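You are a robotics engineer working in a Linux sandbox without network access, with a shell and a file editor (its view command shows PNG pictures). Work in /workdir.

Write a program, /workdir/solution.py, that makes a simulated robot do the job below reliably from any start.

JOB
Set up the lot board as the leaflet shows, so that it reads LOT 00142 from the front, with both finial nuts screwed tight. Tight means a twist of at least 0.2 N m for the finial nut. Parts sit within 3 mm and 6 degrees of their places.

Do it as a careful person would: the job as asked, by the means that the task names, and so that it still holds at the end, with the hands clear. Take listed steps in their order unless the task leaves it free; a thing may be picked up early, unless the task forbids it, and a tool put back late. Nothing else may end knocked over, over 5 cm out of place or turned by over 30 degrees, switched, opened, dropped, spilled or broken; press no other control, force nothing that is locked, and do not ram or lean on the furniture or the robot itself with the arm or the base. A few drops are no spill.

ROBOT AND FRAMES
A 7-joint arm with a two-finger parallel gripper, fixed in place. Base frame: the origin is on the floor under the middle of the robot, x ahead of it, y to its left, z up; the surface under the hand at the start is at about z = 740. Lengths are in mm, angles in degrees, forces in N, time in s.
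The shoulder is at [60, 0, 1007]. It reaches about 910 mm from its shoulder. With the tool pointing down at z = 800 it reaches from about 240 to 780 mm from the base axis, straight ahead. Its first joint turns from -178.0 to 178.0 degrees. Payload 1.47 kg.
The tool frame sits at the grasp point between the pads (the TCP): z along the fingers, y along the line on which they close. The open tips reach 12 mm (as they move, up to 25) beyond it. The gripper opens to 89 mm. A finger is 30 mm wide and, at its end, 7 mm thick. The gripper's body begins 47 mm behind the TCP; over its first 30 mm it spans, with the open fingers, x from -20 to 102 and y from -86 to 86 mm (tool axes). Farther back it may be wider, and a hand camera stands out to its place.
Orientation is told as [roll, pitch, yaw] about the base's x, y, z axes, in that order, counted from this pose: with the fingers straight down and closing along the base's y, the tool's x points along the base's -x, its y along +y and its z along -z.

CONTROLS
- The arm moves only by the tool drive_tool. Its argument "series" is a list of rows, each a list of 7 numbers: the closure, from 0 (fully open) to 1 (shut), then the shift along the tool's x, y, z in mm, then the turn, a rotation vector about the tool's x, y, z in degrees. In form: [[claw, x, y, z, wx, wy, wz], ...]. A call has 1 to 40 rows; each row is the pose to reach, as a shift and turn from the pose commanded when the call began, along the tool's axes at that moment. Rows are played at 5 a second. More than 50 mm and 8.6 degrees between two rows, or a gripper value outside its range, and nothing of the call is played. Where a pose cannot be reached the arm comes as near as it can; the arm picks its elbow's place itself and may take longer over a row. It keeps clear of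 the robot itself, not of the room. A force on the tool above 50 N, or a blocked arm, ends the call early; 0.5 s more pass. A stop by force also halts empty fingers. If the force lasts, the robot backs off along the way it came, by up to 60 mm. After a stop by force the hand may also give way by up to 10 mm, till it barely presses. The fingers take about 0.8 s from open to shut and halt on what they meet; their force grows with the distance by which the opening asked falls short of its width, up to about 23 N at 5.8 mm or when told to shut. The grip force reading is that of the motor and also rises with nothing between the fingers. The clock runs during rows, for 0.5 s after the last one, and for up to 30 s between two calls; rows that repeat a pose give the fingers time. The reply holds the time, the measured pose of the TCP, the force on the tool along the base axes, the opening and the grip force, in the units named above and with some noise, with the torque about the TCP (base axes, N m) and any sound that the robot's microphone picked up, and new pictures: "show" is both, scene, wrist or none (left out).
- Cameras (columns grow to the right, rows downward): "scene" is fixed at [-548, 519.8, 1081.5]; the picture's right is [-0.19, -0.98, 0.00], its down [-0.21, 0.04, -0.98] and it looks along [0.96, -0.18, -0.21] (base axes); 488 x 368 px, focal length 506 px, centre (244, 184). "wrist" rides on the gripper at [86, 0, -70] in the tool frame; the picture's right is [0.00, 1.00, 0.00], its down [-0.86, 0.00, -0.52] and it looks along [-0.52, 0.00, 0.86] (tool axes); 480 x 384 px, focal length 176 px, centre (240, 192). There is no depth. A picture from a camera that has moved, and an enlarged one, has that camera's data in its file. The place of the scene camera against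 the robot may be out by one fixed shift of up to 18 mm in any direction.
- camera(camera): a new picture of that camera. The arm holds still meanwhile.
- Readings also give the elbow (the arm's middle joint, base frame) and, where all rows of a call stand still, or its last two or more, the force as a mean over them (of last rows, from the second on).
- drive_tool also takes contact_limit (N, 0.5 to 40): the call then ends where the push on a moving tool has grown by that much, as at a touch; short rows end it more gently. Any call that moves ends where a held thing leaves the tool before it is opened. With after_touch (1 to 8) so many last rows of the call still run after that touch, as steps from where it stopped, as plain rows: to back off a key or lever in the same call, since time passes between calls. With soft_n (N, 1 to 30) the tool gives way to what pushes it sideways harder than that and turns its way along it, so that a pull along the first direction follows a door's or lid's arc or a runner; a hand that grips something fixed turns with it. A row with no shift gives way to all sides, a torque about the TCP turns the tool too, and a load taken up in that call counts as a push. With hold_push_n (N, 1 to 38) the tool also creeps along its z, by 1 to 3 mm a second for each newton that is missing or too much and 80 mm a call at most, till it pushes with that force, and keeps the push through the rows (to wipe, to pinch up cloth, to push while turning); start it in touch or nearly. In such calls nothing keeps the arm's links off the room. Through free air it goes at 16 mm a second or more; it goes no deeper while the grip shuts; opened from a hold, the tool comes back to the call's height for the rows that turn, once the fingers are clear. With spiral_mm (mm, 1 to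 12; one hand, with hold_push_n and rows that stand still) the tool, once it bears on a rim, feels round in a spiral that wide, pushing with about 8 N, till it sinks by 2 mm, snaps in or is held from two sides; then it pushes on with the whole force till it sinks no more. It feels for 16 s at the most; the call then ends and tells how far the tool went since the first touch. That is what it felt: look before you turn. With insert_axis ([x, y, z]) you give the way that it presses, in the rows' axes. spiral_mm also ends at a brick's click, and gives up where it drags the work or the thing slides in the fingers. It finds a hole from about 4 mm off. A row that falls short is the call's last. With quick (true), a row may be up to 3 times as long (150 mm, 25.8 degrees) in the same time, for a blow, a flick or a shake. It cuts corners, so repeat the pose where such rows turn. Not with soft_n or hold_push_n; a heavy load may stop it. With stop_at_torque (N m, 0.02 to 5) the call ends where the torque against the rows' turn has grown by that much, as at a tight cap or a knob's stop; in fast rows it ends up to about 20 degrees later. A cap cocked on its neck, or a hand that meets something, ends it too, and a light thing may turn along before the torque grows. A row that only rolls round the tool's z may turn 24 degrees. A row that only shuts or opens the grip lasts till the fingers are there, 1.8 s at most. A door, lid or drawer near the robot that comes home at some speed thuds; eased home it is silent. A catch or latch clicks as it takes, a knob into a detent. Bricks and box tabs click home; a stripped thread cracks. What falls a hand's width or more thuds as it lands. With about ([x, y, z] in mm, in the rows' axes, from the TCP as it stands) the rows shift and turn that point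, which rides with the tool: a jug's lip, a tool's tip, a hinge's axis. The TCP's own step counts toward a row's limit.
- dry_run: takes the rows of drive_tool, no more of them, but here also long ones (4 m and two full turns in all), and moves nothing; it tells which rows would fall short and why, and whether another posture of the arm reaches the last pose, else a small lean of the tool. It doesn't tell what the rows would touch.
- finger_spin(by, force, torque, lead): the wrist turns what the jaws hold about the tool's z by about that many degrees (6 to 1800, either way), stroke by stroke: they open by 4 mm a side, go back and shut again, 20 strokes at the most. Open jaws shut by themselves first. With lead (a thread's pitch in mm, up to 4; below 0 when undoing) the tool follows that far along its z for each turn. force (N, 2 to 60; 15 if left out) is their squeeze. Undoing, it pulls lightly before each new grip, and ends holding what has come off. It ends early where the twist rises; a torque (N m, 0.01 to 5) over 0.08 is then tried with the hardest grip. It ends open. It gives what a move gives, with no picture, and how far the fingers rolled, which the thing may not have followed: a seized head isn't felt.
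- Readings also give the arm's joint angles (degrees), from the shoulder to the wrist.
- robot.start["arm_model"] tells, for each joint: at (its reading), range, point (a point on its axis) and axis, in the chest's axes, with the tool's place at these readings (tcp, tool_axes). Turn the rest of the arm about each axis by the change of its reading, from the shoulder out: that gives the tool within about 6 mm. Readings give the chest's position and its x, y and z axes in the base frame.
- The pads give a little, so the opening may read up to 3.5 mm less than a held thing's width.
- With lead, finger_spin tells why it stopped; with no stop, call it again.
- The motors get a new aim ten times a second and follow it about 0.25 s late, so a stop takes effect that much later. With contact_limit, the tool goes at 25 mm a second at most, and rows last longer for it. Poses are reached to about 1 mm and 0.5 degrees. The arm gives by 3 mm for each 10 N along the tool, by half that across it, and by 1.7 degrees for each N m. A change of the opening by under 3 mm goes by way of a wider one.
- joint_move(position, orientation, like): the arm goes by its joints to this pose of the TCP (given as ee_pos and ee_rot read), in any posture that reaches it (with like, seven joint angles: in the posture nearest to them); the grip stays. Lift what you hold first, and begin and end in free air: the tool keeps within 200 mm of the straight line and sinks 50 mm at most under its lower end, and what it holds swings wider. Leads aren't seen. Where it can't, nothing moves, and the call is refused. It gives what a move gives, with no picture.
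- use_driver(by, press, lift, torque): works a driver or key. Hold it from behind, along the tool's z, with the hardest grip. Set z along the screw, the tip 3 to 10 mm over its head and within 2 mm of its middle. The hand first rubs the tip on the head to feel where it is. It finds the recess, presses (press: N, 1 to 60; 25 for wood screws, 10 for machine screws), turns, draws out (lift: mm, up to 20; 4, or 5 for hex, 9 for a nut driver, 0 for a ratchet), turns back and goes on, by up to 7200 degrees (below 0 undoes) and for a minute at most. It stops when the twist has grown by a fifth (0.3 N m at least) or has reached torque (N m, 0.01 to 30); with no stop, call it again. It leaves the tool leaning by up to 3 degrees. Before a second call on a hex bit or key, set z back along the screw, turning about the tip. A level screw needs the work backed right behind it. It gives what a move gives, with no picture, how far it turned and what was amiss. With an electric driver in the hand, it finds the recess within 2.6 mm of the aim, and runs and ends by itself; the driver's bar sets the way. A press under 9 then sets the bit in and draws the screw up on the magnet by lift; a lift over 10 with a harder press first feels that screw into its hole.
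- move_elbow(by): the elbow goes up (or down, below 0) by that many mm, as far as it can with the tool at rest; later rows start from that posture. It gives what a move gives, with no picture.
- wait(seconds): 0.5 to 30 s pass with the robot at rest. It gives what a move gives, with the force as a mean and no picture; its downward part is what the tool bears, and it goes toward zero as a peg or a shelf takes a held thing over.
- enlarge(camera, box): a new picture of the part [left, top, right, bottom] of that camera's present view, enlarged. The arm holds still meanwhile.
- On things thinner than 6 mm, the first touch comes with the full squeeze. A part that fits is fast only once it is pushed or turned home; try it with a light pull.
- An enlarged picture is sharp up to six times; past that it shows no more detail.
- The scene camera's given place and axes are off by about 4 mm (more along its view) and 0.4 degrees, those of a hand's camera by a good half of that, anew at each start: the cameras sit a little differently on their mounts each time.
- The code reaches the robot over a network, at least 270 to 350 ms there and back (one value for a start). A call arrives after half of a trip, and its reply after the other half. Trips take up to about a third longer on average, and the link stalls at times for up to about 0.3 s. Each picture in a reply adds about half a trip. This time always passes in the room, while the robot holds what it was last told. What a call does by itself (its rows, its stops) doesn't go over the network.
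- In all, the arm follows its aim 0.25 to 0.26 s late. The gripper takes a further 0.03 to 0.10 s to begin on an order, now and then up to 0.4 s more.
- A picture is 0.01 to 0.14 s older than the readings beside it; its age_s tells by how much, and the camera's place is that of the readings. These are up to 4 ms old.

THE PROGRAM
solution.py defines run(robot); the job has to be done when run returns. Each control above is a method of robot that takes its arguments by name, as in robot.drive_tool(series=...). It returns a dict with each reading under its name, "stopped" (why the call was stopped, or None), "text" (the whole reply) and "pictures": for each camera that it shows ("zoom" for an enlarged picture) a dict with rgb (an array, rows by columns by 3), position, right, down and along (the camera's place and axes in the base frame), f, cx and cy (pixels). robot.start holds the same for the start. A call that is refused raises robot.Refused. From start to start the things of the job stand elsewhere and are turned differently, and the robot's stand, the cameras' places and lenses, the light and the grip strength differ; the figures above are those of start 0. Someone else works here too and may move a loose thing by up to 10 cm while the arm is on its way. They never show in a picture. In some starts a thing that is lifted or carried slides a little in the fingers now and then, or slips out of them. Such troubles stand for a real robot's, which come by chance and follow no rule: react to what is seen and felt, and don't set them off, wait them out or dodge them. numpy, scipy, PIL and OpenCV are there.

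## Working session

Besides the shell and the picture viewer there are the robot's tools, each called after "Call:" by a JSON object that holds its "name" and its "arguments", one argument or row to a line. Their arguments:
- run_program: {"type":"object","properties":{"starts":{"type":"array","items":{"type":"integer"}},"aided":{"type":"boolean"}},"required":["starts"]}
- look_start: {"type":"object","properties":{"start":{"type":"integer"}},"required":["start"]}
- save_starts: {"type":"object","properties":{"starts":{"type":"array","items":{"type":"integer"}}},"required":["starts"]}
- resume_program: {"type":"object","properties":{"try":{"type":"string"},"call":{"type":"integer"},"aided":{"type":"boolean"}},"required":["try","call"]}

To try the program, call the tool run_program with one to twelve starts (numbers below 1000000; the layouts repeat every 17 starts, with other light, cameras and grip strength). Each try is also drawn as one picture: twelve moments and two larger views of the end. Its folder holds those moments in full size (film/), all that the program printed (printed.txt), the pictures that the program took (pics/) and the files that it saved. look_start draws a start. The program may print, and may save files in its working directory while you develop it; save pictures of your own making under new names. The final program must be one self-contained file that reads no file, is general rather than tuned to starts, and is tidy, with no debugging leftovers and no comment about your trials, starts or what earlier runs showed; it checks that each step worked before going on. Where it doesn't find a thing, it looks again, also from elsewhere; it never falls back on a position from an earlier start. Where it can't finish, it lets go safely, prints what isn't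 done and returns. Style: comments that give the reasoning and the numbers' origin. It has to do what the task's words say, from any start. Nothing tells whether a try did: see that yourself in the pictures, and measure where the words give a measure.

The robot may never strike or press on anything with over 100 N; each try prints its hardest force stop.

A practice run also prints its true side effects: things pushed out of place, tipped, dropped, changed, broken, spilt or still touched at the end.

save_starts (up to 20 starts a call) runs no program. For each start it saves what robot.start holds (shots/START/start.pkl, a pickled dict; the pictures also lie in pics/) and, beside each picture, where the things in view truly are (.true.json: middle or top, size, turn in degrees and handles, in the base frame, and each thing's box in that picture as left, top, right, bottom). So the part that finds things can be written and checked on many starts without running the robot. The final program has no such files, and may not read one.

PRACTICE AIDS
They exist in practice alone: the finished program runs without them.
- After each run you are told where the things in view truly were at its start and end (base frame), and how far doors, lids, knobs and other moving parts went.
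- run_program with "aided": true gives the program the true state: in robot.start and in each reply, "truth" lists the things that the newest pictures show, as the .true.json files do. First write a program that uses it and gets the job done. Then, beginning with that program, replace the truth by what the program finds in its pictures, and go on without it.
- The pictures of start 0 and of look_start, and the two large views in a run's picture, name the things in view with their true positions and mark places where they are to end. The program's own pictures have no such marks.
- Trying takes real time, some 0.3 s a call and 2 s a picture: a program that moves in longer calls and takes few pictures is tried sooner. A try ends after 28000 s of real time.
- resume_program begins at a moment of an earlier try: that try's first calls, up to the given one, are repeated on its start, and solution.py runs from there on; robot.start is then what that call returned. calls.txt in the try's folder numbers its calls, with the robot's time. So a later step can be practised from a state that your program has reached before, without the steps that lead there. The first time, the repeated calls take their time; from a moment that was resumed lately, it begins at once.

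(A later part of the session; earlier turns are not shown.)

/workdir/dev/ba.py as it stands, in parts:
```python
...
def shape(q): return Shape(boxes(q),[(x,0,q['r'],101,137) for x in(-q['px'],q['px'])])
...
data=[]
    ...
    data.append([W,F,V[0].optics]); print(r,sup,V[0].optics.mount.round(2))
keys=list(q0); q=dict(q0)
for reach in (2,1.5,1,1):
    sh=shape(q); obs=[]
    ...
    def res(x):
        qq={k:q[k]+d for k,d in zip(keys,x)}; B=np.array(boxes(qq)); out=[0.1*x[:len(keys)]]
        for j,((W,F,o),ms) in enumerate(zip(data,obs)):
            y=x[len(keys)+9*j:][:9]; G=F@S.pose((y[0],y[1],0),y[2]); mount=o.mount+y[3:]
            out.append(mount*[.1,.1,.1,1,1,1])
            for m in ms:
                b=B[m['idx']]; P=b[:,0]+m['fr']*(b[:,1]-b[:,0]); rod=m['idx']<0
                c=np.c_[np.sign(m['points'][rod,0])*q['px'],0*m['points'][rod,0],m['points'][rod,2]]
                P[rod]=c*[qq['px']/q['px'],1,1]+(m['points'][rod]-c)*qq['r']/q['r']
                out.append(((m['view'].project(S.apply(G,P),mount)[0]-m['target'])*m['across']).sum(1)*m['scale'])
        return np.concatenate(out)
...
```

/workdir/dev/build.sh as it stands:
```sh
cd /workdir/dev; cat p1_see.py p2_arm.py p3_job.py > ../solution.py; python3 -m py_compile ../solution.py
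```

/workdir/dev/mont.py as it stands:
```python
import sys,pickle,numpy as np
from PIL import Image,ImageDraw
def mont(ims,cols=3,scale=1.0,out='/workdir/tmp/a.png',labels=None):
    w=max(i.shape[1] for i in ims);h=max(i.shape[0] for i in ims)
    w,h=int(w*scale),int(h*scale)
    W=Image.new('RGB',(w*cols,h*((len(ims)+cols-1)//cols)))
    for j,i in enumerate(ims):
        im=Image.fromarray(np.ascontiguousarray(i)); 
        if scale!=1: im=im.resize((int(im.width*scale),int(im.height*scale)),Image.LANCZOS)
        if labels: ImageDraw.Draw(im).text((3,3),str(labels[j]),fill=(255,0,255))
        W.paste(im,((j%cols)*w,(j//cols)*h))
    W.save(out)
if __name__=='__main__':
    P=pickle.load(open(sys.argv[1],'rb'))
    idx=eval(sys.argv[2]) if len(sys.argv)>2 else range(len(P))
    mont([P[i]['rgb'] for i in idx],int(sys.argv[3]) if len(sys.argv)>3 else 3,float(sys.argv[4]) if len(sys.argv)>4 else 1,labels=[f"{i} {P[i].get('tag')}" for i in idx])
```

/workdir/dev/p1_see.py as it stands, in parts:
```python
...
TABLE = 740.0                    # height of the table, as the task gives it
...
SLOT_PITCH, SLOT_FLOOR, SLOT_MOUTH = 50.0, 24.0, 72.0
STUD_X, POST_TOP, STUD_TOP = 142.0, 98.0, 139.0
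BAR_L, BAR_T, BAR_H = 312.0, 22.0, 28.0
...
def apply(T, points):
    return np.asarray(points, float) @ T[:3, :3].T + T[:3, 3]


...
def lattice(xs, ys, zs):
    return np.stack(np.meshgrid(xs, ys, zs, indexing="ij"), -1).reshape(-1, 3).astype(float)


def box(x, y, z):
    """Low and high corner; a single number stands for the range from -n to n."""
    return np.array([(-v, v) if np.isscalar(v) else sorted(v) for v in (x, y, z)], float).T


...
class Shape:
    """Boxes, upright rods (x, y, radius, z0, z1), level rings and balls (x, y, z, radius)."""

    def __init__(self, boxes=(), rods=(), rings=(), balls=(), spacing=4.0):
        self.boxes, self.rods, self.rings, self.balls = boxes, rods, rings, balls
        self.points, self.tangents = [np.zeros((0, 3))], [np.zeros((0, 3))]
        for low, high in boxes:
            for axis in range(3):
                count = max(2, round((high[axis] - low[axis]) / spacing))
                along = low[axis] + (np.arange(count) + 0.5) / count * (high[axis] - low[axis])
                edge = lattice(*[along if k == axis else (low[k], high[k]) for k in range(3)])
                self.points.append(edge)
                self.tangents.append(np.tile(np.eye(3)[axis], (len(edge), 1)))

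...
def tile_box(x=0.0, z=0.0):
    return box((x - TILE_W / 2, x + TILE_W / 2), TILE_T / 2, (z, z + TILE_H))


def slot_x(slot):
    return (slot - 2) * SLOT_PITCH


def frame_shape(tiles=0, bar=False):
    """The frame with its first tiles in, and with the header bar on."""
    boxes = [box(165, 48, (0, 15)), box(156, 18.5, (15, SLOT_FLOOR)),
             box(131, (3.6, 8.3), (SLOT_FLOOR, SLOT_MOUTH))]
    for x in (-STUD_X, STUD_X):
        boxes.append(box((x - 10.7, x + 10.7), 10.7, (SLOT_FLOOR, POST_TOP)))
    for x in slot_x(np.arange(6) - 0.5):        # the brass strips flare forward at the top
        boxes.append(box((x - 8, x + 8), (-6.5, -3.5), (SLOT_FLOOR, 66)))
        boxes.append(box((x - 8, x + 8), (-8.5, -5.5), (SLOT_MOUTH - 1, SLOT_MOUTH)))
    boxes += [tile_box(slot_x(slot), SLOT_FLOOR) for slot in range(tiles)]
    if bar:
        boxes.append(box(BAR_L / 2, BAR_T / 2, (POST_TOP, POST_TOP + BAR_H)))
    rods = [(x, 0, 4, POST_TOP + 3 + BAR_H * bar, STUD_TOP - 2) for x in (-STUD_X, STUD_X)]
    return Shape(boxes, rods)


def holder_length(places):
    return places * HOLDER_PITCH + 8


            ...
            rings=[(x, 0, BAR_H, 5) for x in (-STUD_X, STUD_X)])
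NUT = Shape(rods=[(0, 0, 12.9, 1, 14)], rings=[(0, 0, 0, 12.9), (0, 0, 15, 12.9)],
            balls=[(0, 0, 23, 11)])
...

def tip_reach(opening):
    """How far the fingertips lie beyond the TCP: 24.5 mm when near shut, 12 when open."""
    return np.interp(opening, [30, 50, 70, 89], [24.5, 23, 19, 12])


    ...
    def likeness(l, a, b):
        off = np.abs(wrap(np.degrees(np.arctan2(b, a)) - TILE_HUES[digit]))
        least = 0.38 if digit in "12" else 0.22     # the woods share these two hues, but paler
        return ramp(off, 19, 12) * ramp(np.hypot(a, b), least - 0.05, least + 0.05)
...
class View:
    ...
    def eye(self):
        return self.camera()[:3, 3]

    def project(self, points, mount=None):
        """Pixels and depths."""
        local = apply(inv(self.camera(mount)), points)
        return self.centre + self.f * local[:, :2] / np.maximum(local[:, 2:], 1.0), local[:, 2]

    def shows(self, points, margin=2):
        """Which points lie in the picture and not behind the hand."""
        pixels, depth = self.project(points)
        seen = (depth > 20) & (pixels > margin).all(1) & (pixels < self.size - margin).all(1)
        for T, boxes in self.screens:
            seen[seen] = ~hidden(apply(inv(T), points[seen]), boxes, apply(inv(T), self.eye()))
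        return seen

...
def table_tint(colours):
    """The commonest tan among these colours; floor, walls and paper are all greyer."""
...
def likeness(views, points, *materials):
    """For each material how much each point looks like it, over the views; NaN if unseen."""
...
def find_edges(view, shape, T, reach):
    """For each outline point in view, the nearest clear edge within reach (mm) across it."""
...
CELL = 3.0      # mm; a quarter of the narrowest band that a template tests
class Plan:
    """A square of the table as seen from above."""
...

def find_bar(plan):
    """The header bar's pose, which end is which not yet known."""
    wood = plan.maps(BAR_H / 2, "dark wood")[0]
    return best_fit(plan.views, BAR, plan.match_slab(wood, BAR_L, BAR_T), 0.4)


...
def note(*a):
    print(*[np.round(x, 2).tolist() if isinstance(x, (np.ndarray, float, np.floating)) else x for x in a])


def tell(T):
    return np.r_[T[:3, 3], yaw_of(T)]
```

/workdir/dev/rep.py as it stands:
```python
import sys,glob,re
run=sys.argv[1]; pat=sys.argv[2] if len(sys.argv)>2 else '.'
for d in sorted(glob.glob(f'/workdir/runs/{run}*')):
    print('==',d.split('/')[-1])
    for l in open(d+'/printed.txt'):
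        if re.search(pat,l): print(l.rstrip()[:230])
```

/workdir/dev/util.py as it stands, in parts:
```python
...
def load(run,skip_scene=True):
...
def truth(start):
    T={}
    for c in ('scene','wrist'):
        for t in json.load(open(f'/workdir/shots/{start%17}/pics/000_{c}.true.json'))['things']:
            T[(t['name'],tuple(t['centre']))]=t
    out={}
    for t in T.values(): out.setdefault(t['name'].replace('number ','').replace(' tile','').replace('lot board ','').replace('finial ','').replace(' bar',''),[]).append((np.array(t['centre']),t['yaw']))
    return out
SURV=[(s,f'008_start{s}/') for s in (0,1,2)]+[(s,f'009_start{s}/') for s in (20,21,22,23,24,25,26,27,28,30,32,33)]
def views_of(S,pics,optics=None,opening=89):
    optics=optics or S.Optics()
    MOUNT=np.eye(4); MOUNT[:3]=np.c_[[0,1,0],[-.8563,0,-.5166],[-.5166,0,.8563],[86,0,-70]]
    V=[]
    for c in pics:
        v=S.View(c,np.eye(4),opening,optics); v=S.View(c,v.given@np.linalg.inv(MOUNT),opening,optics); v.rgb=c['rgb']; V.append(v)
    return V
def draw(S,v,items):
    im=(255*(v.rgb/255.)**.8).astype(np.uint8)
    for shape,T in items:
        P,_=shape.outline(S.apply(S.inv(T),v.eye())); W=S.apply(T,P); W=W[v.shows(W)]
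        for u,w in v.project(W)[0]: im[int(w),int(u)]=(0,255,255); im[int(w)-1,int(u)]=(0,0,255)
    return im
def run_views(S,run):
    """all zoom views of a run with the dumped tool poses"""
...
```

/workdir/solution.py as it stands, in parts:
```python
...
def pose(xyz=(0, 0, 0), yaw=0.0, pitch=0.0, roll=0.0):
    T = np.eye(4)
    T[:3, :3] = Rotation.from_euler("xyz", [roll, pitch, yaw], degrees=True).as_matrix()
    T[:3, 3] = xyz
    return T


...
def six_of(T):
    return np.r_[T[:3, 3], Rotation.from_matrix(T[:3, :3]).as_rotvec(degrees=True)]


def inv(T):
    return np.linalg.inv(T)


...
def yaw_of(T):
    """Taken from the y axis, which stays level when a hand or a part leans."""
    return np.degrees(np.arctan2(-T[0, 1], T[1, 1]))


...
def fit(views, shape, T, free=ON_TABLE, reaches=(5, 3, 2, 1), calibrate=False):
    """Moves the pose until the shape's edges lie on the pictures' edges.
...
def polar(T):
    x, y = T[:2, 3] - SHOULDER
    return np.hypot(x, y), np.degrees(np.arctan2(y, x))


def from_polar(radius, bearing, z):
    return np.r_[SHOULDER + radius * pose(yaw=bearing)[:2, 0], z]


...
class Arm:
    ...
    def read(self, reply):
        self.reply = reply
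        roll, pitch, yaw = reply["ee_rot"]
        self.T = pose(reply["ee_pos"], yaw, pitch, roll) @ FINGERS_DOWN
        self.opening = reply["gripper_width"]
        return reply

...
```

```bash
cd /workdir/dev && sed -i "s/^keys=list(q0); q=dict(q0)/keys=[k for k in q0 if k!='ph']; q=dict(q0,ph=97.7,bh=68,sh=69,th=70.5,s0=-7.6,L2=155,h1=14)/; s/qq={k:q\[k\]+d for k,d in zip(keys,x)}/qq={**q,**{k:q[k]+d for k,d in zip(keys,x)}}/; s/^    q={k:q\[k\]+d for k,d in zip(keys,x)}/    q={**q,**{k:q[k]+d for k,d in zip(keys,x)}}/; s/out=\[0.1\*x\[:len(keys)\]\]/out=[0.02*x[:len(keys)]]/; s/for reach in (2,1.5,1,1)/for reach in (2,1.5,1,1,0.8,0.8)/" ba.py && cat >> ba.py <<'E'
ims=[]
for j in (1,5):
    W,F,o=data[j]
    for k in (1,3,5): ims.append(draw(S,W[k],[(shape(q),F)]))
mont(ims,3,0.9)
E
python3 ba.py | tail -8
```

```text
0.8 30611 0.251 {'L': 164.71, 'W': 47.69, 'h1': 14.26, 'L2': 154.52, 'W2': 18.23, 'h2': 26.49, 'by0': 3.55, 'by1': 8.47, 'bh': 67.71, 'px': 141.97, 'pw': 10.67, 'pd': 10.35, 'ph': 97.7, 'sw': 8.15, 's0': -7.67, 's1': -3.31, 'sh': 69.94, 't0': -8.9, 't1': -5.16, 'th': 70.56, 'pitch': 50.02, 'r': 3.14}
0.8 30634 0.25 {'L': 164.72, 'W': 47.69, 'h1': 14.25, 'L2': 154.84, 'W2': 18.23, 'h2': 26.43, 'by0': 3.55, 'by1': 8.47, 'bh': 67.73, 'px': 141.97, 'pw': 10.67, 'pd': 10.35, 'ph': 97.7, 'sw': 8.15, 's0': -7.67, 's1': -3.32, 'sh': 69.95, 't0': -8.9, 't1': -5.16, 'th': 70.56, 'pitch': 50.02, 'r': 3.14}
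012_start36 [369.32 276.9  740.    66.02] [ 2.08 -1.57 -2.25  0.12 -0.22  0.14]
012_start37 [355.58 376.23 740.   -41.01] [ 1.17  1.51  1.62 -0.18 -0.17 -0.08]
012_start38 [465.78 273.13 740.   -45.63] [ 1.29 -1.3   4.33  0.04 -0.17 -0.15]
012_start39 [418.   316.79 740.   140.85] [-0.42 -0.58  6.47 -0.11  0.04 -0.18]
012_start40 [ 426.86 -124.77  740.    -93.32] [ 0.68  1.06 -0.38  0.12  0.21  0.17]
012_start41 [333.91 439.37 740.   -58.39] [-0.65 -0.29 -4.2  -0.05  0.15  0.31]
```

View /workdir/tmp/a.png

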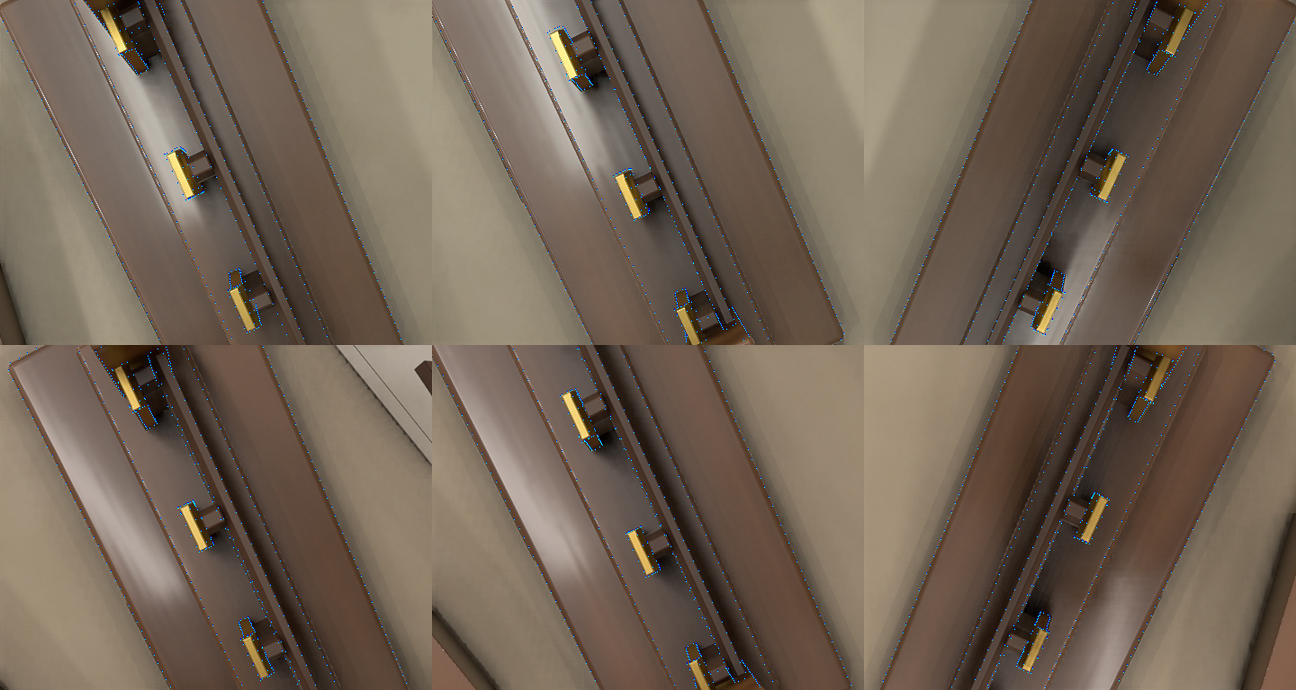

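```bash
cd /workdir && python3 - <<'E'
s=open('dev/p1_see.py').read()
old=s[s.index("def frame_shape("):s.index("def holder_length")]
s=s.replace(old,'''def frame_shape(tiles=0, bar=False):
    """The frame with its first tiles in, and with the header bar on.

    The sizes are those at which its rounded edges show. Tiles and bar have play, so
    they only hide what is behind them.
    """
    boxes = [box(164.7, 47.7, (0, 14.3)), box(154.8, 18.2, (14.3, 26.4)), box(131, (3.5, 8.5), (26.4, 67.7))]
    for x in (-STUD_X, STUD_X):
        boxes.append(box((x - 10.7, x + 10.7), 10.4, (26.4, POST_TOP - 0.3)))
    for x in slot_x(np.arange(6) - 0.5):        # the brass strips flare forward at the top
        boxes.append(box((x - 8.1, x + 8.1), (-7, -3.3), (26.4, 66)))
        boxes.append(box((x - 8.1, x + 8.1), (-8.9, -5.2), (69.6, 70.6)))
    covers = [tile_box(slot_x(slot), SLOT_FLOOR) for slot in range(tiles)]
    if bar:
        covers.append(box(BAR_L / 2 + 1, BAR_T / 2 + 1, (POST_TOP - 1, POST_TOP + BAR_H)))
    return Shape(boxes, covers=covers)


''')
s=s.replace("def __init__(self, boxes=(), rods=(), rings=(), balls=(), spacing=4.0):\n        self.boxes, self.rods, self.rings, self.balls = boxes, rods, rings, balls",
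"def __init__(self, boxes=(), rods=(), rings=(), balls=(), covers=(), spacing=4.0):\n        self.boxes, self.rods, self.rings, self.balls = [*boxes, *covers], rods, rings, balls")
open('dev/p1_see.py','w').write(s)
E
sh dev/build.sh; cd dev; cat > t5.py <<'E'
from util import *
import sys; sys.path.insert(0,'/workdir')
import solution as S
V=run_views(S,'012_start41')
for i,v in enumerate(V[-16:]): print(i,v.tag,S.tell(v.tool).round(0),v.e['load'])
mont([v.rgb for v in V[-16:]],4,0.68,labels=list(range(16)))
E
python3 t5.py
```

```text
0 222_zoom [198. 411. 812. -47.] None
1 223_zoom [198. 411. 812. -47.] None
2 231_zoom [198. 412. 802. -47.] header bar
3 232_zoom [198. 412. 802. -47.] header bar
4 236_zoom [302. 405. 951. 122.] header bar
5 237_zoom [302. 405. 951. 122.] header bar
6 239_zoom [340. 429. 948. 121.] header bar
7 240_zoom [340. 429. 948. 121.] header bar
8 248_zoom [341. 430. 870. 121.] header bar
9 249_zoom [341. 430. 870. 121.] header bar
10 257_zoom [ 14. 404. 950. -75.] None
11 261_zoom [  -1.  464.  807. -150.] None
12 270_zoom [  -3.  464.  798. -150.] finial nut
13 273_zoom [260. 562. 948. 122.] finial nut
14 274_zoom [260. 562. 948. 122.] finial nut
15 276_zoom [260. 561. 951. 121.] finial nut
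```

View /workdir/tmp/a.png

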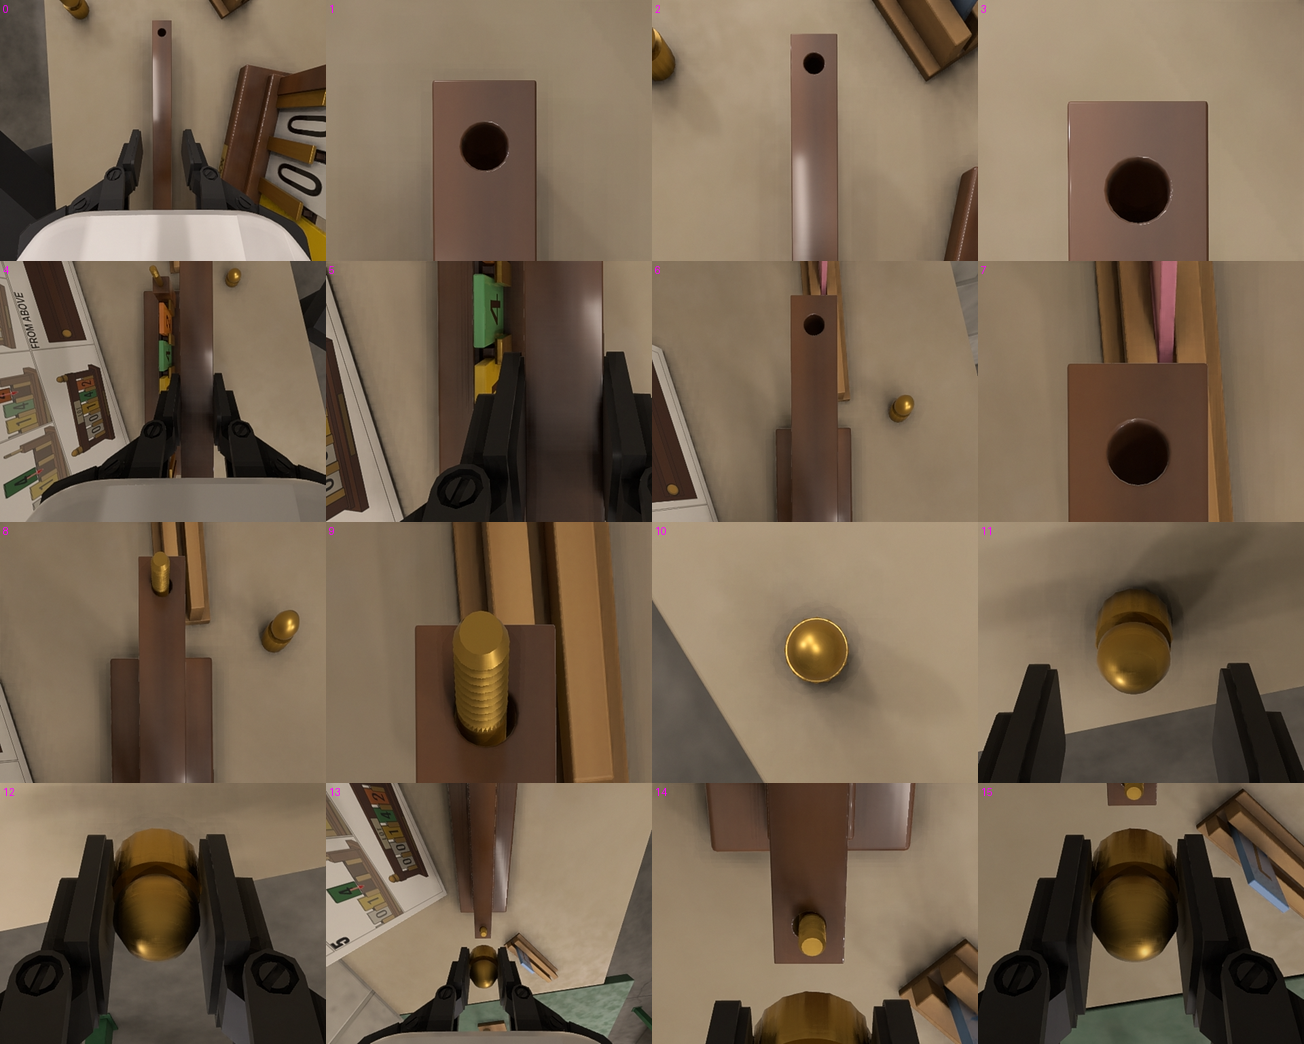

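```bash
cd /workdir/dev && cat >> util.py <<'E'
def recal(S,run):
    V=run_views(S,run); s=int(run.split('start')[1].strip('/')); T=truth(s); F=S.pose((*T['frame'][0][0][:2],740),T['frame'][0][1])
    n=[i for i,v in enumerate(V) if abs(v.tool[2,3]-1170)>3 and abs(v.tool[2,3]-1200)>3][0]
    V[0].optics.mount=np.zeros(6)
    F,sup=S.fit(V[n:n+8],S.frame_shape(),F,reaches=(6,5,4,3,2,1.5,1),calibrate=True)
    return V,F,T,n+8
E
cat > t6.py <<'E'
from util import *
import sys; sys.path.insert(0,'/workdir')
import solution as S
np.set_printoptions(precision=2,suppress=True)
ims=[]
for run in ('012_start37','012_start41'):
    V,F,T,n=recal(S,run); print(run,S.tell(F),V[0].optics.mount)
    for i in range(n,len(V)):
        v=V[i]
        if v.e['load'] is None and abs(v.tool[2,3]-863.5)<3:
            c,yaw=min((o for k in('zero','one','two','four') for o in T[k]),key=lambda o:np.linalg.norm(o[0][:2]-v.tool[:2,3]))
            P=S.pose((*c[:2],746),S.yaw_of(v.tool))
            A,sa=S.fit([V[i-1]],S.TILE,P,S.UPRIGHT,(3,2,1)); B,sb=S.fit([v],S.TILE,A,S.UPRIGHT,(3,2,1))
            print(' tile first-truth',S.six_of(S.inv(P)@A)[:2],'last-first',S.six_of(S.inv(A)@B)[:2],round(sa,2),round(sb,2))
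        if v.e['load'] is None and abs(v.tool[2,3]-807)<2 and v.opening>40:
            c,yaw=min(T['nut'],key=lambda o:np.linalg.norm(o[0][:2]-v.tool[:2,3]))
            P=S.pose((*c[:2],740),S.yaw_of(v.tool))
            A,sa=S.fit([V[i-1]],S.NUT,P,S.UPRIGHT,(3,2,1)); B,sb=S.fit([v],S.NUT,A,S.UPRIGHT,(3,2,1))
            print(' nut first-truth',S.six_of(S.inv(P)@A)[:2],'last-first',S.six_of(S.inv(A)@B)[:2],round(sa,2),round(sb,2))
            ims+=[draw(S,V[i-1],[(S.NUT,A)]),draw(S,v,[(S.NUT,A)])]
            w=V[i+1]; H=w.tool@w.e['in_hand']; H[:2,3]=A[:2,3]; ims.append(draw(S,w,[(S.NUT,H)]))
mont(ims,3,0.9)
E
python3 t6.py
```

```text
012_start37 [355.59 376.21 740.   -41.01] [ 1.19  1.52  1.65 -0.18 -0.18 -0.08]
 tile first-truth [ 0.94 -0.1 ] last-first [0.74 0.02] 1.0 0.92
 tile first-truth [-0.57  0.13] last-first [0.31 0.23] 1.0 0.59
 tile first-truth [0.15 0.1 ] last-first [ 0.91 -0.16] 1.0 0.59
 tile first-truth [-0.07 -0.46] last-first [0.8  0.42] 1.0 1.0
 tile first-truth [ 0.46 -0.62] last-first [0.51 0.47] 1.0 0.6Traceback (most recent call last):
  File "/workdir/dev/t6.py", line 15, in <module>
    if v.e['load'] is None and abs(v.tool[2,3]-807)<2 and v.opening>40:
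                                                          ^^^^^^^^^
AttributeError: 'View' object has no attribute 'opening'
```

View /workdir/tmp/a.png

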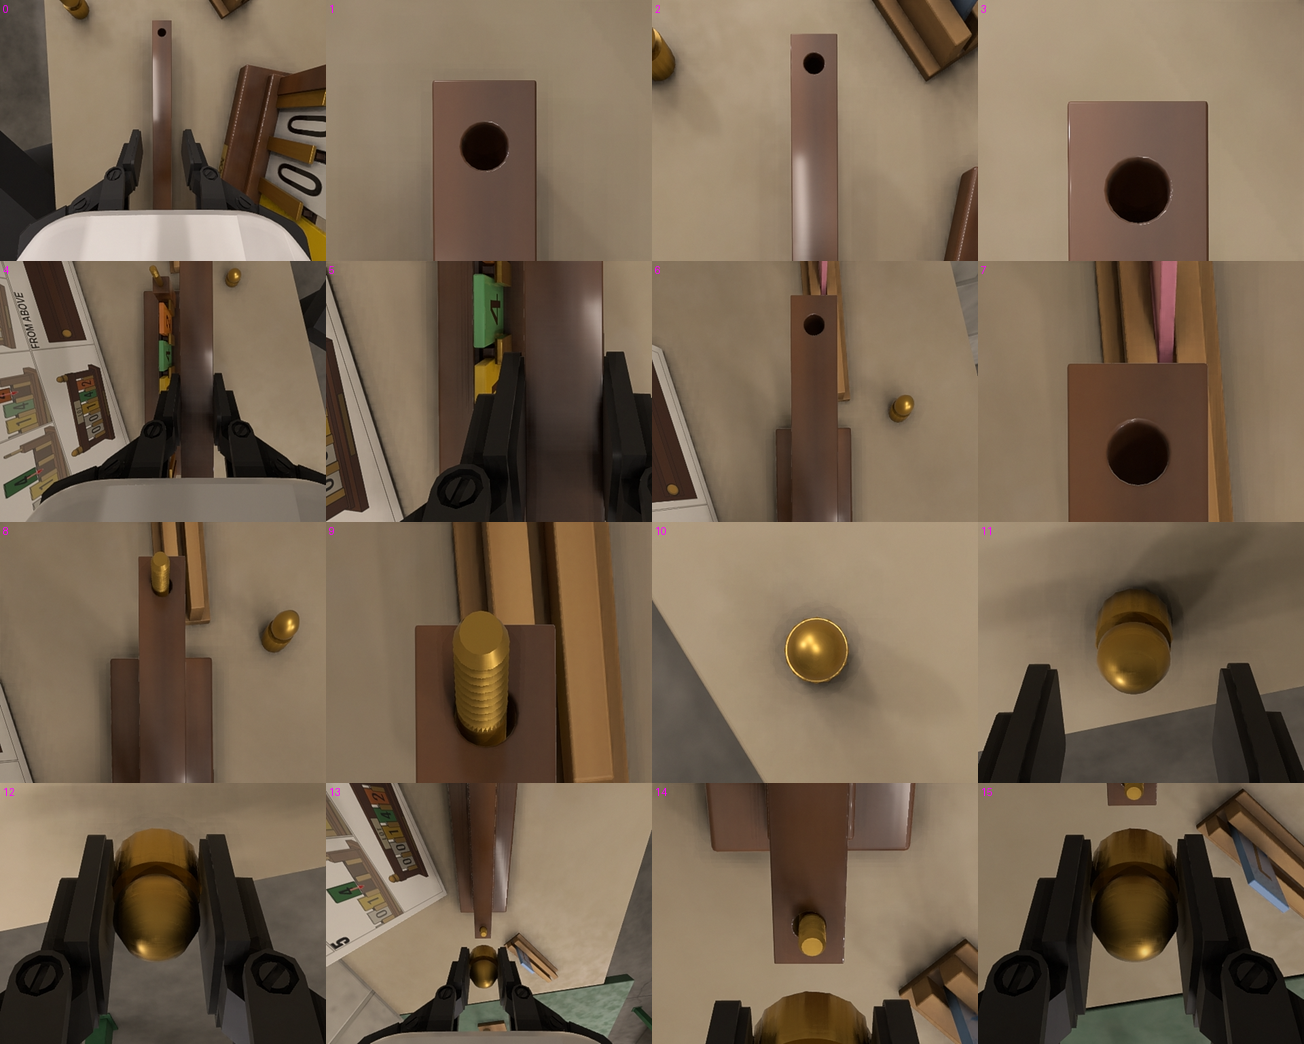

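```bash
cd /workdir/dev && sed -i "s/v.opening>40/v.e['opening']>40/" t6.py && python3 t6.py
```

```text
012_start37 [355.59 376.21 740.   -41.01] [ 1.19  1.52  1.65 -0.18 -0.18 -0.08]
 tile first-truth [ 0.94 -0.1 ] last-first [0.74 0.02] 1.0 0.92
 tile first-truth [-0.57  0.13] last-first [0.31 0.23] 1.0 0.59
 tile first-truth [0.15 0.1 ] last-first [ 0.91 -0.16] 1.0 0.59
 tile first-truth [-0.07 -0.46] last-first [0.8  0.42] 1.0 1.0
 tile first-truth [ 0.46 -0.62] last-first [0.51 0.47] 1.0 0.6
 nut first-truth [-0.48  0.02] last-first [ 1.21 -0.53] 0.87 0.83
012_start41 [333.9  439.36 740.   -58.41] [-0.59 -0.25 -4.16 -0.04  0.14  0.34]
 tile first-truth [ 1.   -0.54] last-first [ 0.17 -0.24] 1.0 0.59
 tile first-truth [ 0.39 -0.74] last-first [0.44 0.14] 1.0 0.59
 tile first-truth [-0.44 -0.09] last-first [ 0.41 -0.11] 1.0 0.59
 tile first-truth [-0.18 -1.1 ] last-first [ 0.43 -0.34] 1.0 1.0
 tile first-truth [ 0.62 -0.91] last-first [ 0.39 -0.26] 1.0 0.7
 nut first-truth [0.65 0.79] last-first [ 1.09 -0.28] 0.96 0.85
```

View /workdir/tmp/a.png

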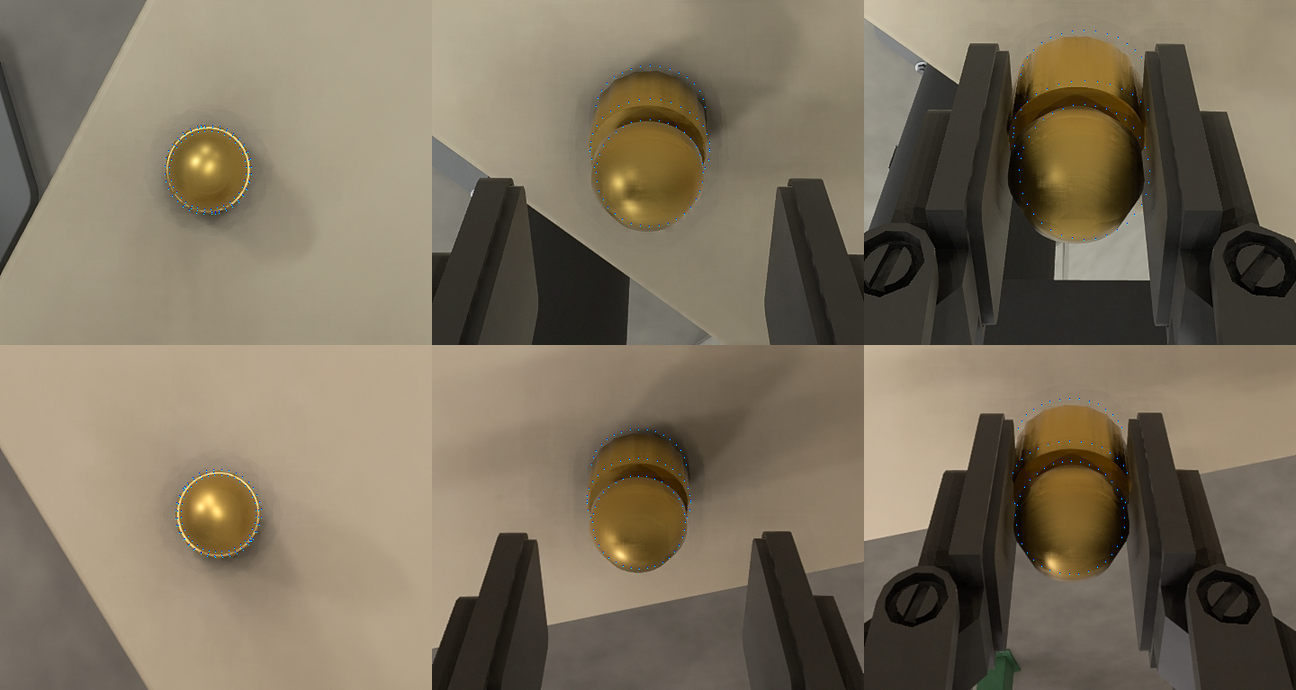

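```bash
cd /workdir && python3 - <<'E'
s=open('dev/p1_see.py').read()
s=s.replace("boxes = [box(164.7, 47.7, (0, 14.3)), box(154.8, 18.2, (14.3, 26.4)), box(131, (3.5, 8.5), (26.4, 67.7))]","boxes = [box(164.7, 47.7, (0, 13.6)), box(154.8, 18.2, (13.6, 25.7)), box(131, (3.5, 8.5), (25.7, 67))]")
s=s.replace("10.4, (26.4, POST_TOP - 0.3)","10.4, (25.7, 97)").replace("(-7, -3.3), (26.4, 66)","(-7, -3.3), (25.7, 65)").replace("(69.6, 70.6)","(69, 70)")
open('dev/p1_see.py','w').write(s)
E
sh dev/build.sh; cd dev; cat > t7.py <<'E'
from util import *
import sys; sys.path.insert(0,'/workdir')
import solution as S
from scipy.optimize import minimize
np.set_printoptions(precision=2,suppress=True)
obs=[]
for run in ('012_start37','012_start41'):
    V,F,T,n=recal(S,run)
    for i in range(n,len(V)):
        v=V[i]
        if v.e['load'] is None and abs(v.tool[2,3]-807)<2 and v.e['opening']>40:
            c,yaw=min(T['nut'],key=lambda o:np.linalg.norm(o[0][:2]-v.tool[:2,3]))
            P=S.pose((*c[:2],740),S.yaw_of(v.tool))
            A,sa=S.fit([V[i-1]],S.NUT,P,S.UPRIGHT,(3,2,1))
            w=V[i+1]; H=w.tool@w.e['in_hand']; H[:2,3]=A[:2,3]
            H=S.fit([w],S.NUT,H@S.pose(yaw=S.yaw_of(w.tool)-S.yaw_of(H)),(1,),(2,1))[0]
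            obs+=[(V[i-1],A),(v,A),(w,H)]
def sh(p): return S.Shape(rods=[(0,0,p[0],2,13)],rings=[(0,0,p[1],p[2]),(0,0,p[3],p[4])],balls=[(0,0,p[5],p[6])])
def cost(p):
    tot=[]
    for v,T in obs:
        m=S.find_edges(v,sh(p),T,1.5)
        d=((v.project(S.apply(T,m['points']))[0]-m['target'])*m['across']).sum(1)*m['scale']
        tot.append(np.mean(np.where(m['found'],np.minimum(abs(d),.8),.8)))
    return np.mean(tot)
p=np.array([12.9,0.7,12.5,15.5,12.5,23.3,11])
for it in range(3):
    for k in range(7):
        ds=np.arange(-1,1.01,.1); c=[cost(p+d*np.eye(7)[k]) for d in ds]; p[k]+=ds[np.argmin(c)]
    print(p,cost(p))
for v,T in obs:
    print(S.six_of(S.inv(T)@S.fit([v],sh(p),T,S.UPRIGHT,(3,2,1))[0])[:2],S.six_of(S.inv(T)@S.fit([v],sh(p),T,S.IN_FINGERS,(3,2,1))[0]))
mont([draw(S,v,[(sh(p),T)]) for v,T in obs[1:3]+obs[4:]],4,0.68)
E
python3 t7.py; python3 t6.py | grep tile
```

```text
[12.4  1.4 12.5 16.2 12.5 23.2 11.3] 0.2644090930785351
[12.8  1.4 12.5 16.2 12.5 23.3 11.3] 0.2547665501730901
[12.8  1.4 12.5 16.2 12.5 23.3 11.3] 0.2547665501730901
[ 0.04 -0.13] [-0.21 -0.19  3.62  0.    0.4  -0.  ]
[ 0.06 -0.54] [ 0.51 -0.52 -0.94  0.    0.4   0.  ]
[-0.34 -0.66] [ 0.35 -0.68 -0.9   0.    0.17 -0.  ]
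[0.08 0.2 ] [0.06 0.22 3.56 0.   0.15 0.  ]
[-0.02 -0.14] [ 0.75 -0.1  -1.62  0.    0.69 -0.  ]
[0.19 0.72] [ 0.17  0.71 -0.17  0.    0.5   0.  ]
 tile first-truth [ 0.96 -0.11] last-first [0.68 0.03] 1.0 1.0
 tile first-truth [-0.58  0.13] last-first [0.12 0.24] 1.0 0.59
 tile first-truth [0.21 0.09] last-first [ 0.77 -0.16] 1.0 0.47
 tile first-truth [-0.07 -0.48] last-first [0.63 0.45] 1.0 1.0
 tile first-truth [ 0.46 -0.61] last-first [0.16 0.45] 1.0 0.6
 tile first-truth [ 0.99 -0.54] last-first [-0.03 -0.25] 1.0 0.59
 tile first-truth [ 0.41 -0.75] last-first [0.23 0.14] 1.0 0.59
 tile first-truth [-0.43 -0.08] last-first [ 0.12 -0.11] 1.0 0.51
 tile first-truth [-0.17 -1.1 ] last-first [ 0.14 -0.35] 1.0 0.8
 tile first-truth [ 0.59 -0.91] last-first [ 0.21 -0.26] 1.0 0.7
```

```bash
cd /workdir
python3 - <<'E'
s=open('dev/p1_see.py').read()
old=s[s.index("NUT = Shape("):s.index("def tip_reach")]
s=s.replace(old,'''NUT = Shape(rods=[(0, 0, 12.8, 2, 14)], rings=[(0, 0, 1.4, 12.5), (0, 0, 16.2, 12.5)],
            balls=[(0, 0, 23.3, 11.3)])
STUD = Shape(rods=[(0, 0, 3.9, -10, -2)], rings=[(0, 0, 0, 2.9)])       # from its chamfered top


''')
s=s.replace('''def find_bar(plan):''','''def find_walls(plan, things):
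    """Poses of the walls at the table's ends, with y pointing into the wall.

    The table's near edge gives its direction. An end is the first line across the table,
    beyond the things on it, at which the colour changes; a wall is grey beyond it.
    """
    def profile(along, values, how=np.mean):
        bins = np.round(along / CELL).astype(int)
        places, first, counts = np.unique(np.sort(bins), return_index=True, return_counts=True)
        groups = np.split(values[np.argsort(bins)], first[1:])
        return places[counts > 15] * CELL, np.array([how(g, 0) for g in groups if len(g) > 15])

    table = likeness(plan.views, plan.cells, "table")[0].reshape(len(plan.axis), -1)
    slope = np.nan_to_num(np.stack(np.gradient(table), -1)).reshape(-1, 2)
    edge = np.linalg.norm(slope, axis=1) > 0.1

    def straightness(yaw):
        inward = pose(yaw=yaw)[:2, 1]
        votes, at = np.histogram(plan.cells[edge, :2] @ inward, np.arange(0, 450, 2 * CELL),
                                 weights=slope[edge] @ inward)
        return votes.max(), yaw, at[votes.argmax()]

    _, yaw, near = max(straightness(yaw) for yaw in np.arange(0, 360, 0.5))
    walls = []
    for side in (-1, 1):
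        last = max(side * apply(pose(yaw=-yaw), things)[:, 0])
        strip = lattice(side * np.arange(last, last + 400, 2), near + np.arange(20, 400, 5), [TABLE])
        strip = apply(pose(yaw=yaw), strip)
        colours = np.full((len(strip), 3), np.nan)
        for view in sorted(plan.views, key=lambda view: view.shows(strip).sum()):
            colours[view.shows(strip)] = view.colours(strip)[view.shows(strip)]
        colours = colours.reshape(200, -1, 3)
        steps = colours[4:] - colours[:-4]
        rows = np.flatnonzero(np.isfinite(steps[..., 0]).sum(1) > 12)
        change = np.linalg.norm(np.nanmedian(steps[rows], 1), axis=1)
        note('  ends', side, last, change.max() if len(rows) else None, np.round(change[::3], 2)) if 0 else None
        for row in rows[change > 0.07][:1]:
            if np.hypot(*np.nanmedian(colours[row + 4:row + 30], (0, 1))[1:]) < 0.25:
                walls.append(pose(yaw=yaw) @ pose((side * (last + 2 * row + 8), near, 0), -90 * side))
    return walls


def find_bar(plan):''')
old=s[s.index("    def profile(along"):s.index('    table = likeness(plan.views, plan.cells, "table")')]
s=s.replace(old,'')
open('dev/p1_see.py','w').write(s)
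E
sh dev/build.sh; cd dev; cat > t3.py <<'E'
from util import *
import sys; sys.path.insert(0,'/workdir')
import solution as S
ims=[]
L=[(s,[v for v in run_views(S,f'012_start{s}') if abs(v.tool[2,3]-1170)<3]) for s in (36,38,39,40,41,37)]
for s,run in SURV:
    V=views_of(S,load(run)[1:]); V[0].optics.tint=S.table_tint(np.vstack([v.colour[::4,::4].reshape(-1,3) for v in V])); L.append((s,V))
for s,V in L:
    T=truth(s); F=S.pose((*T['frame'][0][0][:2],740))
    plan=S.Plan(V,S.from_polar(400,S.polar(F)[1],0),560)
    things=np.array([c for k in T for c,_ in T[k] if k in('zero','four','nut','frame')])
    W=S.find_walls(plan,things)
    print(s,[(round(S.yaw_of(w),1),round(-S.apply(S.inv(w),(0,0,0))[1]),round(-S.apply(S.inv(w),things)[:,1].max())) for w in W])
    n=len(plan.axis)
    im=np.zeros((n*n,3))
    for v in V:
        seen=v.shows(plan.cells); px=v.project(plan.cells[seen])[0].astype(int); im[seen]=v.rgb[px[:,1],px[:,0]]
    for w in W: im[abs(S.apply(S.inv(w),plan.cells)[:,1])<2]=(255,0,0)
    ims.append(im.reshape(n,n,3).astype(np.uint8)[::-1,::-1])
mont(ims,6,0.58)
E
python3 t3.py 2>&1 | sed 's/np.float64//g'
```

```text
36 [((-135.5), 585, 190)]
38 [((45.0), 357, 124), ((-135.0), 642, 74)]
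39 [((45.0), 409, 100), ((-135.0), 587, 94)]
40 [((-0.0), 360, 144), ((-180.0), 639, 88)]
41 [((45.0), 558, 112), ((-135.0), 438, 124)]
Traceback (most recent call last):
  File "/workdir/dev/t3.py", line 12, in <module>
    W=S.find_walls(plan,things)
  File "/workdir/solution.py", line 521, in find_walls
    colours = colours.reshape(200, -1, 3)
ValueError: cannot reshape array of size 45828 into shape (200,newaxis,3)
```

```bash
cd /workdir && sed -i 's/side \* np.arange(last, last + 400, 2)/side * (last + np.arange(0, 400, 2))/' dev/p1_see.py && python3 - <<'E'
s=open('dev/p1_see.py').read()
import re
s=re.sub(r"        note\('  ends'.*\n","",s)
s=s.replace("            if np.hypot(*np.nanmedian(colours[row + 4","            note('   beyond', side, np.nanmedian(colours[row + 4:row + 30], (0, 1)).astype(float), change.max(), change[rows < row - 3].max(initial=0))\n            if np.hypot(*np.nanmedian(colours[row + 4")
open('dev/p1_see.py','w').write(s)
E
sh dev/build.sh; cd dev; python3 t3.py 2>&1 | sed 's/np.float64//g' | tr -d '\n' | sed 's/)\]/)]\n/g; s/ *beyond/ b/g'
```

```text
 b -1 [-0.3, -0.25, -0.01] 1.69 0.01 b 1 [-0.01, -0.04, -0.07] 0.22 0.0436 [((-135.5), 585, 190)]
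 b -1 [-0.29, -0.24, -0.0] 1.65 0.01 b 1 [-0.03, -0.03, -0.06] 0.27 0.0438 [((45.0), 357, 124), ((-135.0), 642, 74)]
 b -1 [-0.32, -0.25, -0.01] 1.22 0.01 b 1 [-0.01, -0.04, -0.07] 0.21 0.0439 [((45.0), 409, 100), ((-135.0), 587, 94)]
 b -1 [-0.25, -0.25, -0.01] 1.33 0.01 b 1 [-0.04, -0.04, -0.06] 0.27 0.0440 [((-0.0), 360, 144), ((-180.0), 639, 88)]
 b -1 [-0.29, -0.24, -0.01] 1.8 0.01 b 1 [0.06, -0.04, -0.07] 0.23 0.0441 [((45.0), 558, 112), ((-135.0), 438, 124)]
 b -1 [-0.31, -0.25, -0.01] 1.56 0.01 b 1 [0.01, -0.04, -0.06] 0.21 0.0437 [((-135.0), 487, 114)]
 b -1 [-0.54, -0.22, 0.0] 1.19 0.01 b 1 [-0.03, -0.03, -0.06] 0.18 0.050 [((44.5), 466, 108), ((-135.5), 535, 86)]
 b -1 [-0.3, -0.24, -0.01] 1.7 0.01 b 1 [0.03, -0.03, -0.06] 0.19 0.041 [((45.0), 508, 154), ((-135.0), 485, 94)]
 b -1 [-0.28, -0.24, -0.01] 1.5 0.01 b 1 [0.06, -0.04, -0.06] 0.22 0.042 [((45.0), 407, 132), ((-135.0), 586, 186)]
 b -1 [-0.3, -0.24, -0.0] 1.67 0.01 b 1 [-0.04, -0.03, -0.06] 0.23 0.0420 [((45.5), 509, 224), ((-134.5), 492, 114)]
 b -1 [-0.28, -0.23, 0.01] 1.7 0.01 b 1 [0.05, -0.03, -0.06] 0.28 0.0321 [((45.5), 356, 128), ((-134.5), 642, 70)]
 b -1 [-0.29, -0.24, -0.0] 1.59 0.01 b 1 [0.0, -0.03, -0.06] 0.22 0.0422 [((45.5), 404, 100), ((-134.5), 590, 92)]
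 b -1 [-0.25, -0.25, -0.01] 1.39 0.01 b 1 [-0.06, -0.03, -0.06] 0.21 0.0423 [((-0.0), 358, 142), ((-180.0), 633, 82)]
 b -1 [-0.28, -0.24, -0.01] 1.9 0.01 b 1 [0.02, -0.04, -0.06] 0.21 0.0424 [((45.0), 556, 110), ((-135.0), 436, 122)]
 b -1 [-0.26, -0.24, 0.01] 1.37 0.01 b 1 [-0.08, -0.03, -0.06] 0.21 0.0425 [((-0.0), 361, 118), ((-180.0), 637, 112)]
 b -1 [-0.28, -0.25, -0.01] 1.64 0.01 b 1 [0.04, -0.04, -0.07] 0.21 0.0426 [((45.0), 457, 124), ((-135.0), 542, 122)]
 b -1 [-0.27, -0.24, -0.01] 1.86 0.01 b 1 [-0.01, -0.03, -0.06] 0.22 0.0327 [((45.0), 553, 112), ((-135.0), 436, 68)]
 b -1 [-0.27, -0.24, -0.01] 1.74 0.01 b 1 [0.02, -0.04, -0.06] 0.2 0.0428 [((45.5), 568, 116), ((-134.5), 442, 90)]
 b 1 [0.04, -0.04, -0.08] 0.31 0.0430 [((-135.0), 642, 92)]
 b -1 [-0.28, -0.24, -0.0] 1.49 0.01 b 1 [0.02, -0.04, -0.06] 0.2 0.0432 [((45.0), 405, 138), ((-135.0), 591, 76)]
 b -1 [-0.28, -0.24, -0.01] 1.55 0.01 b 1 [-0.01, -0.04, -0.07] 0.2 0.0433 [((45.0), 562, 152), ((-135.0), 438, 94)]
```

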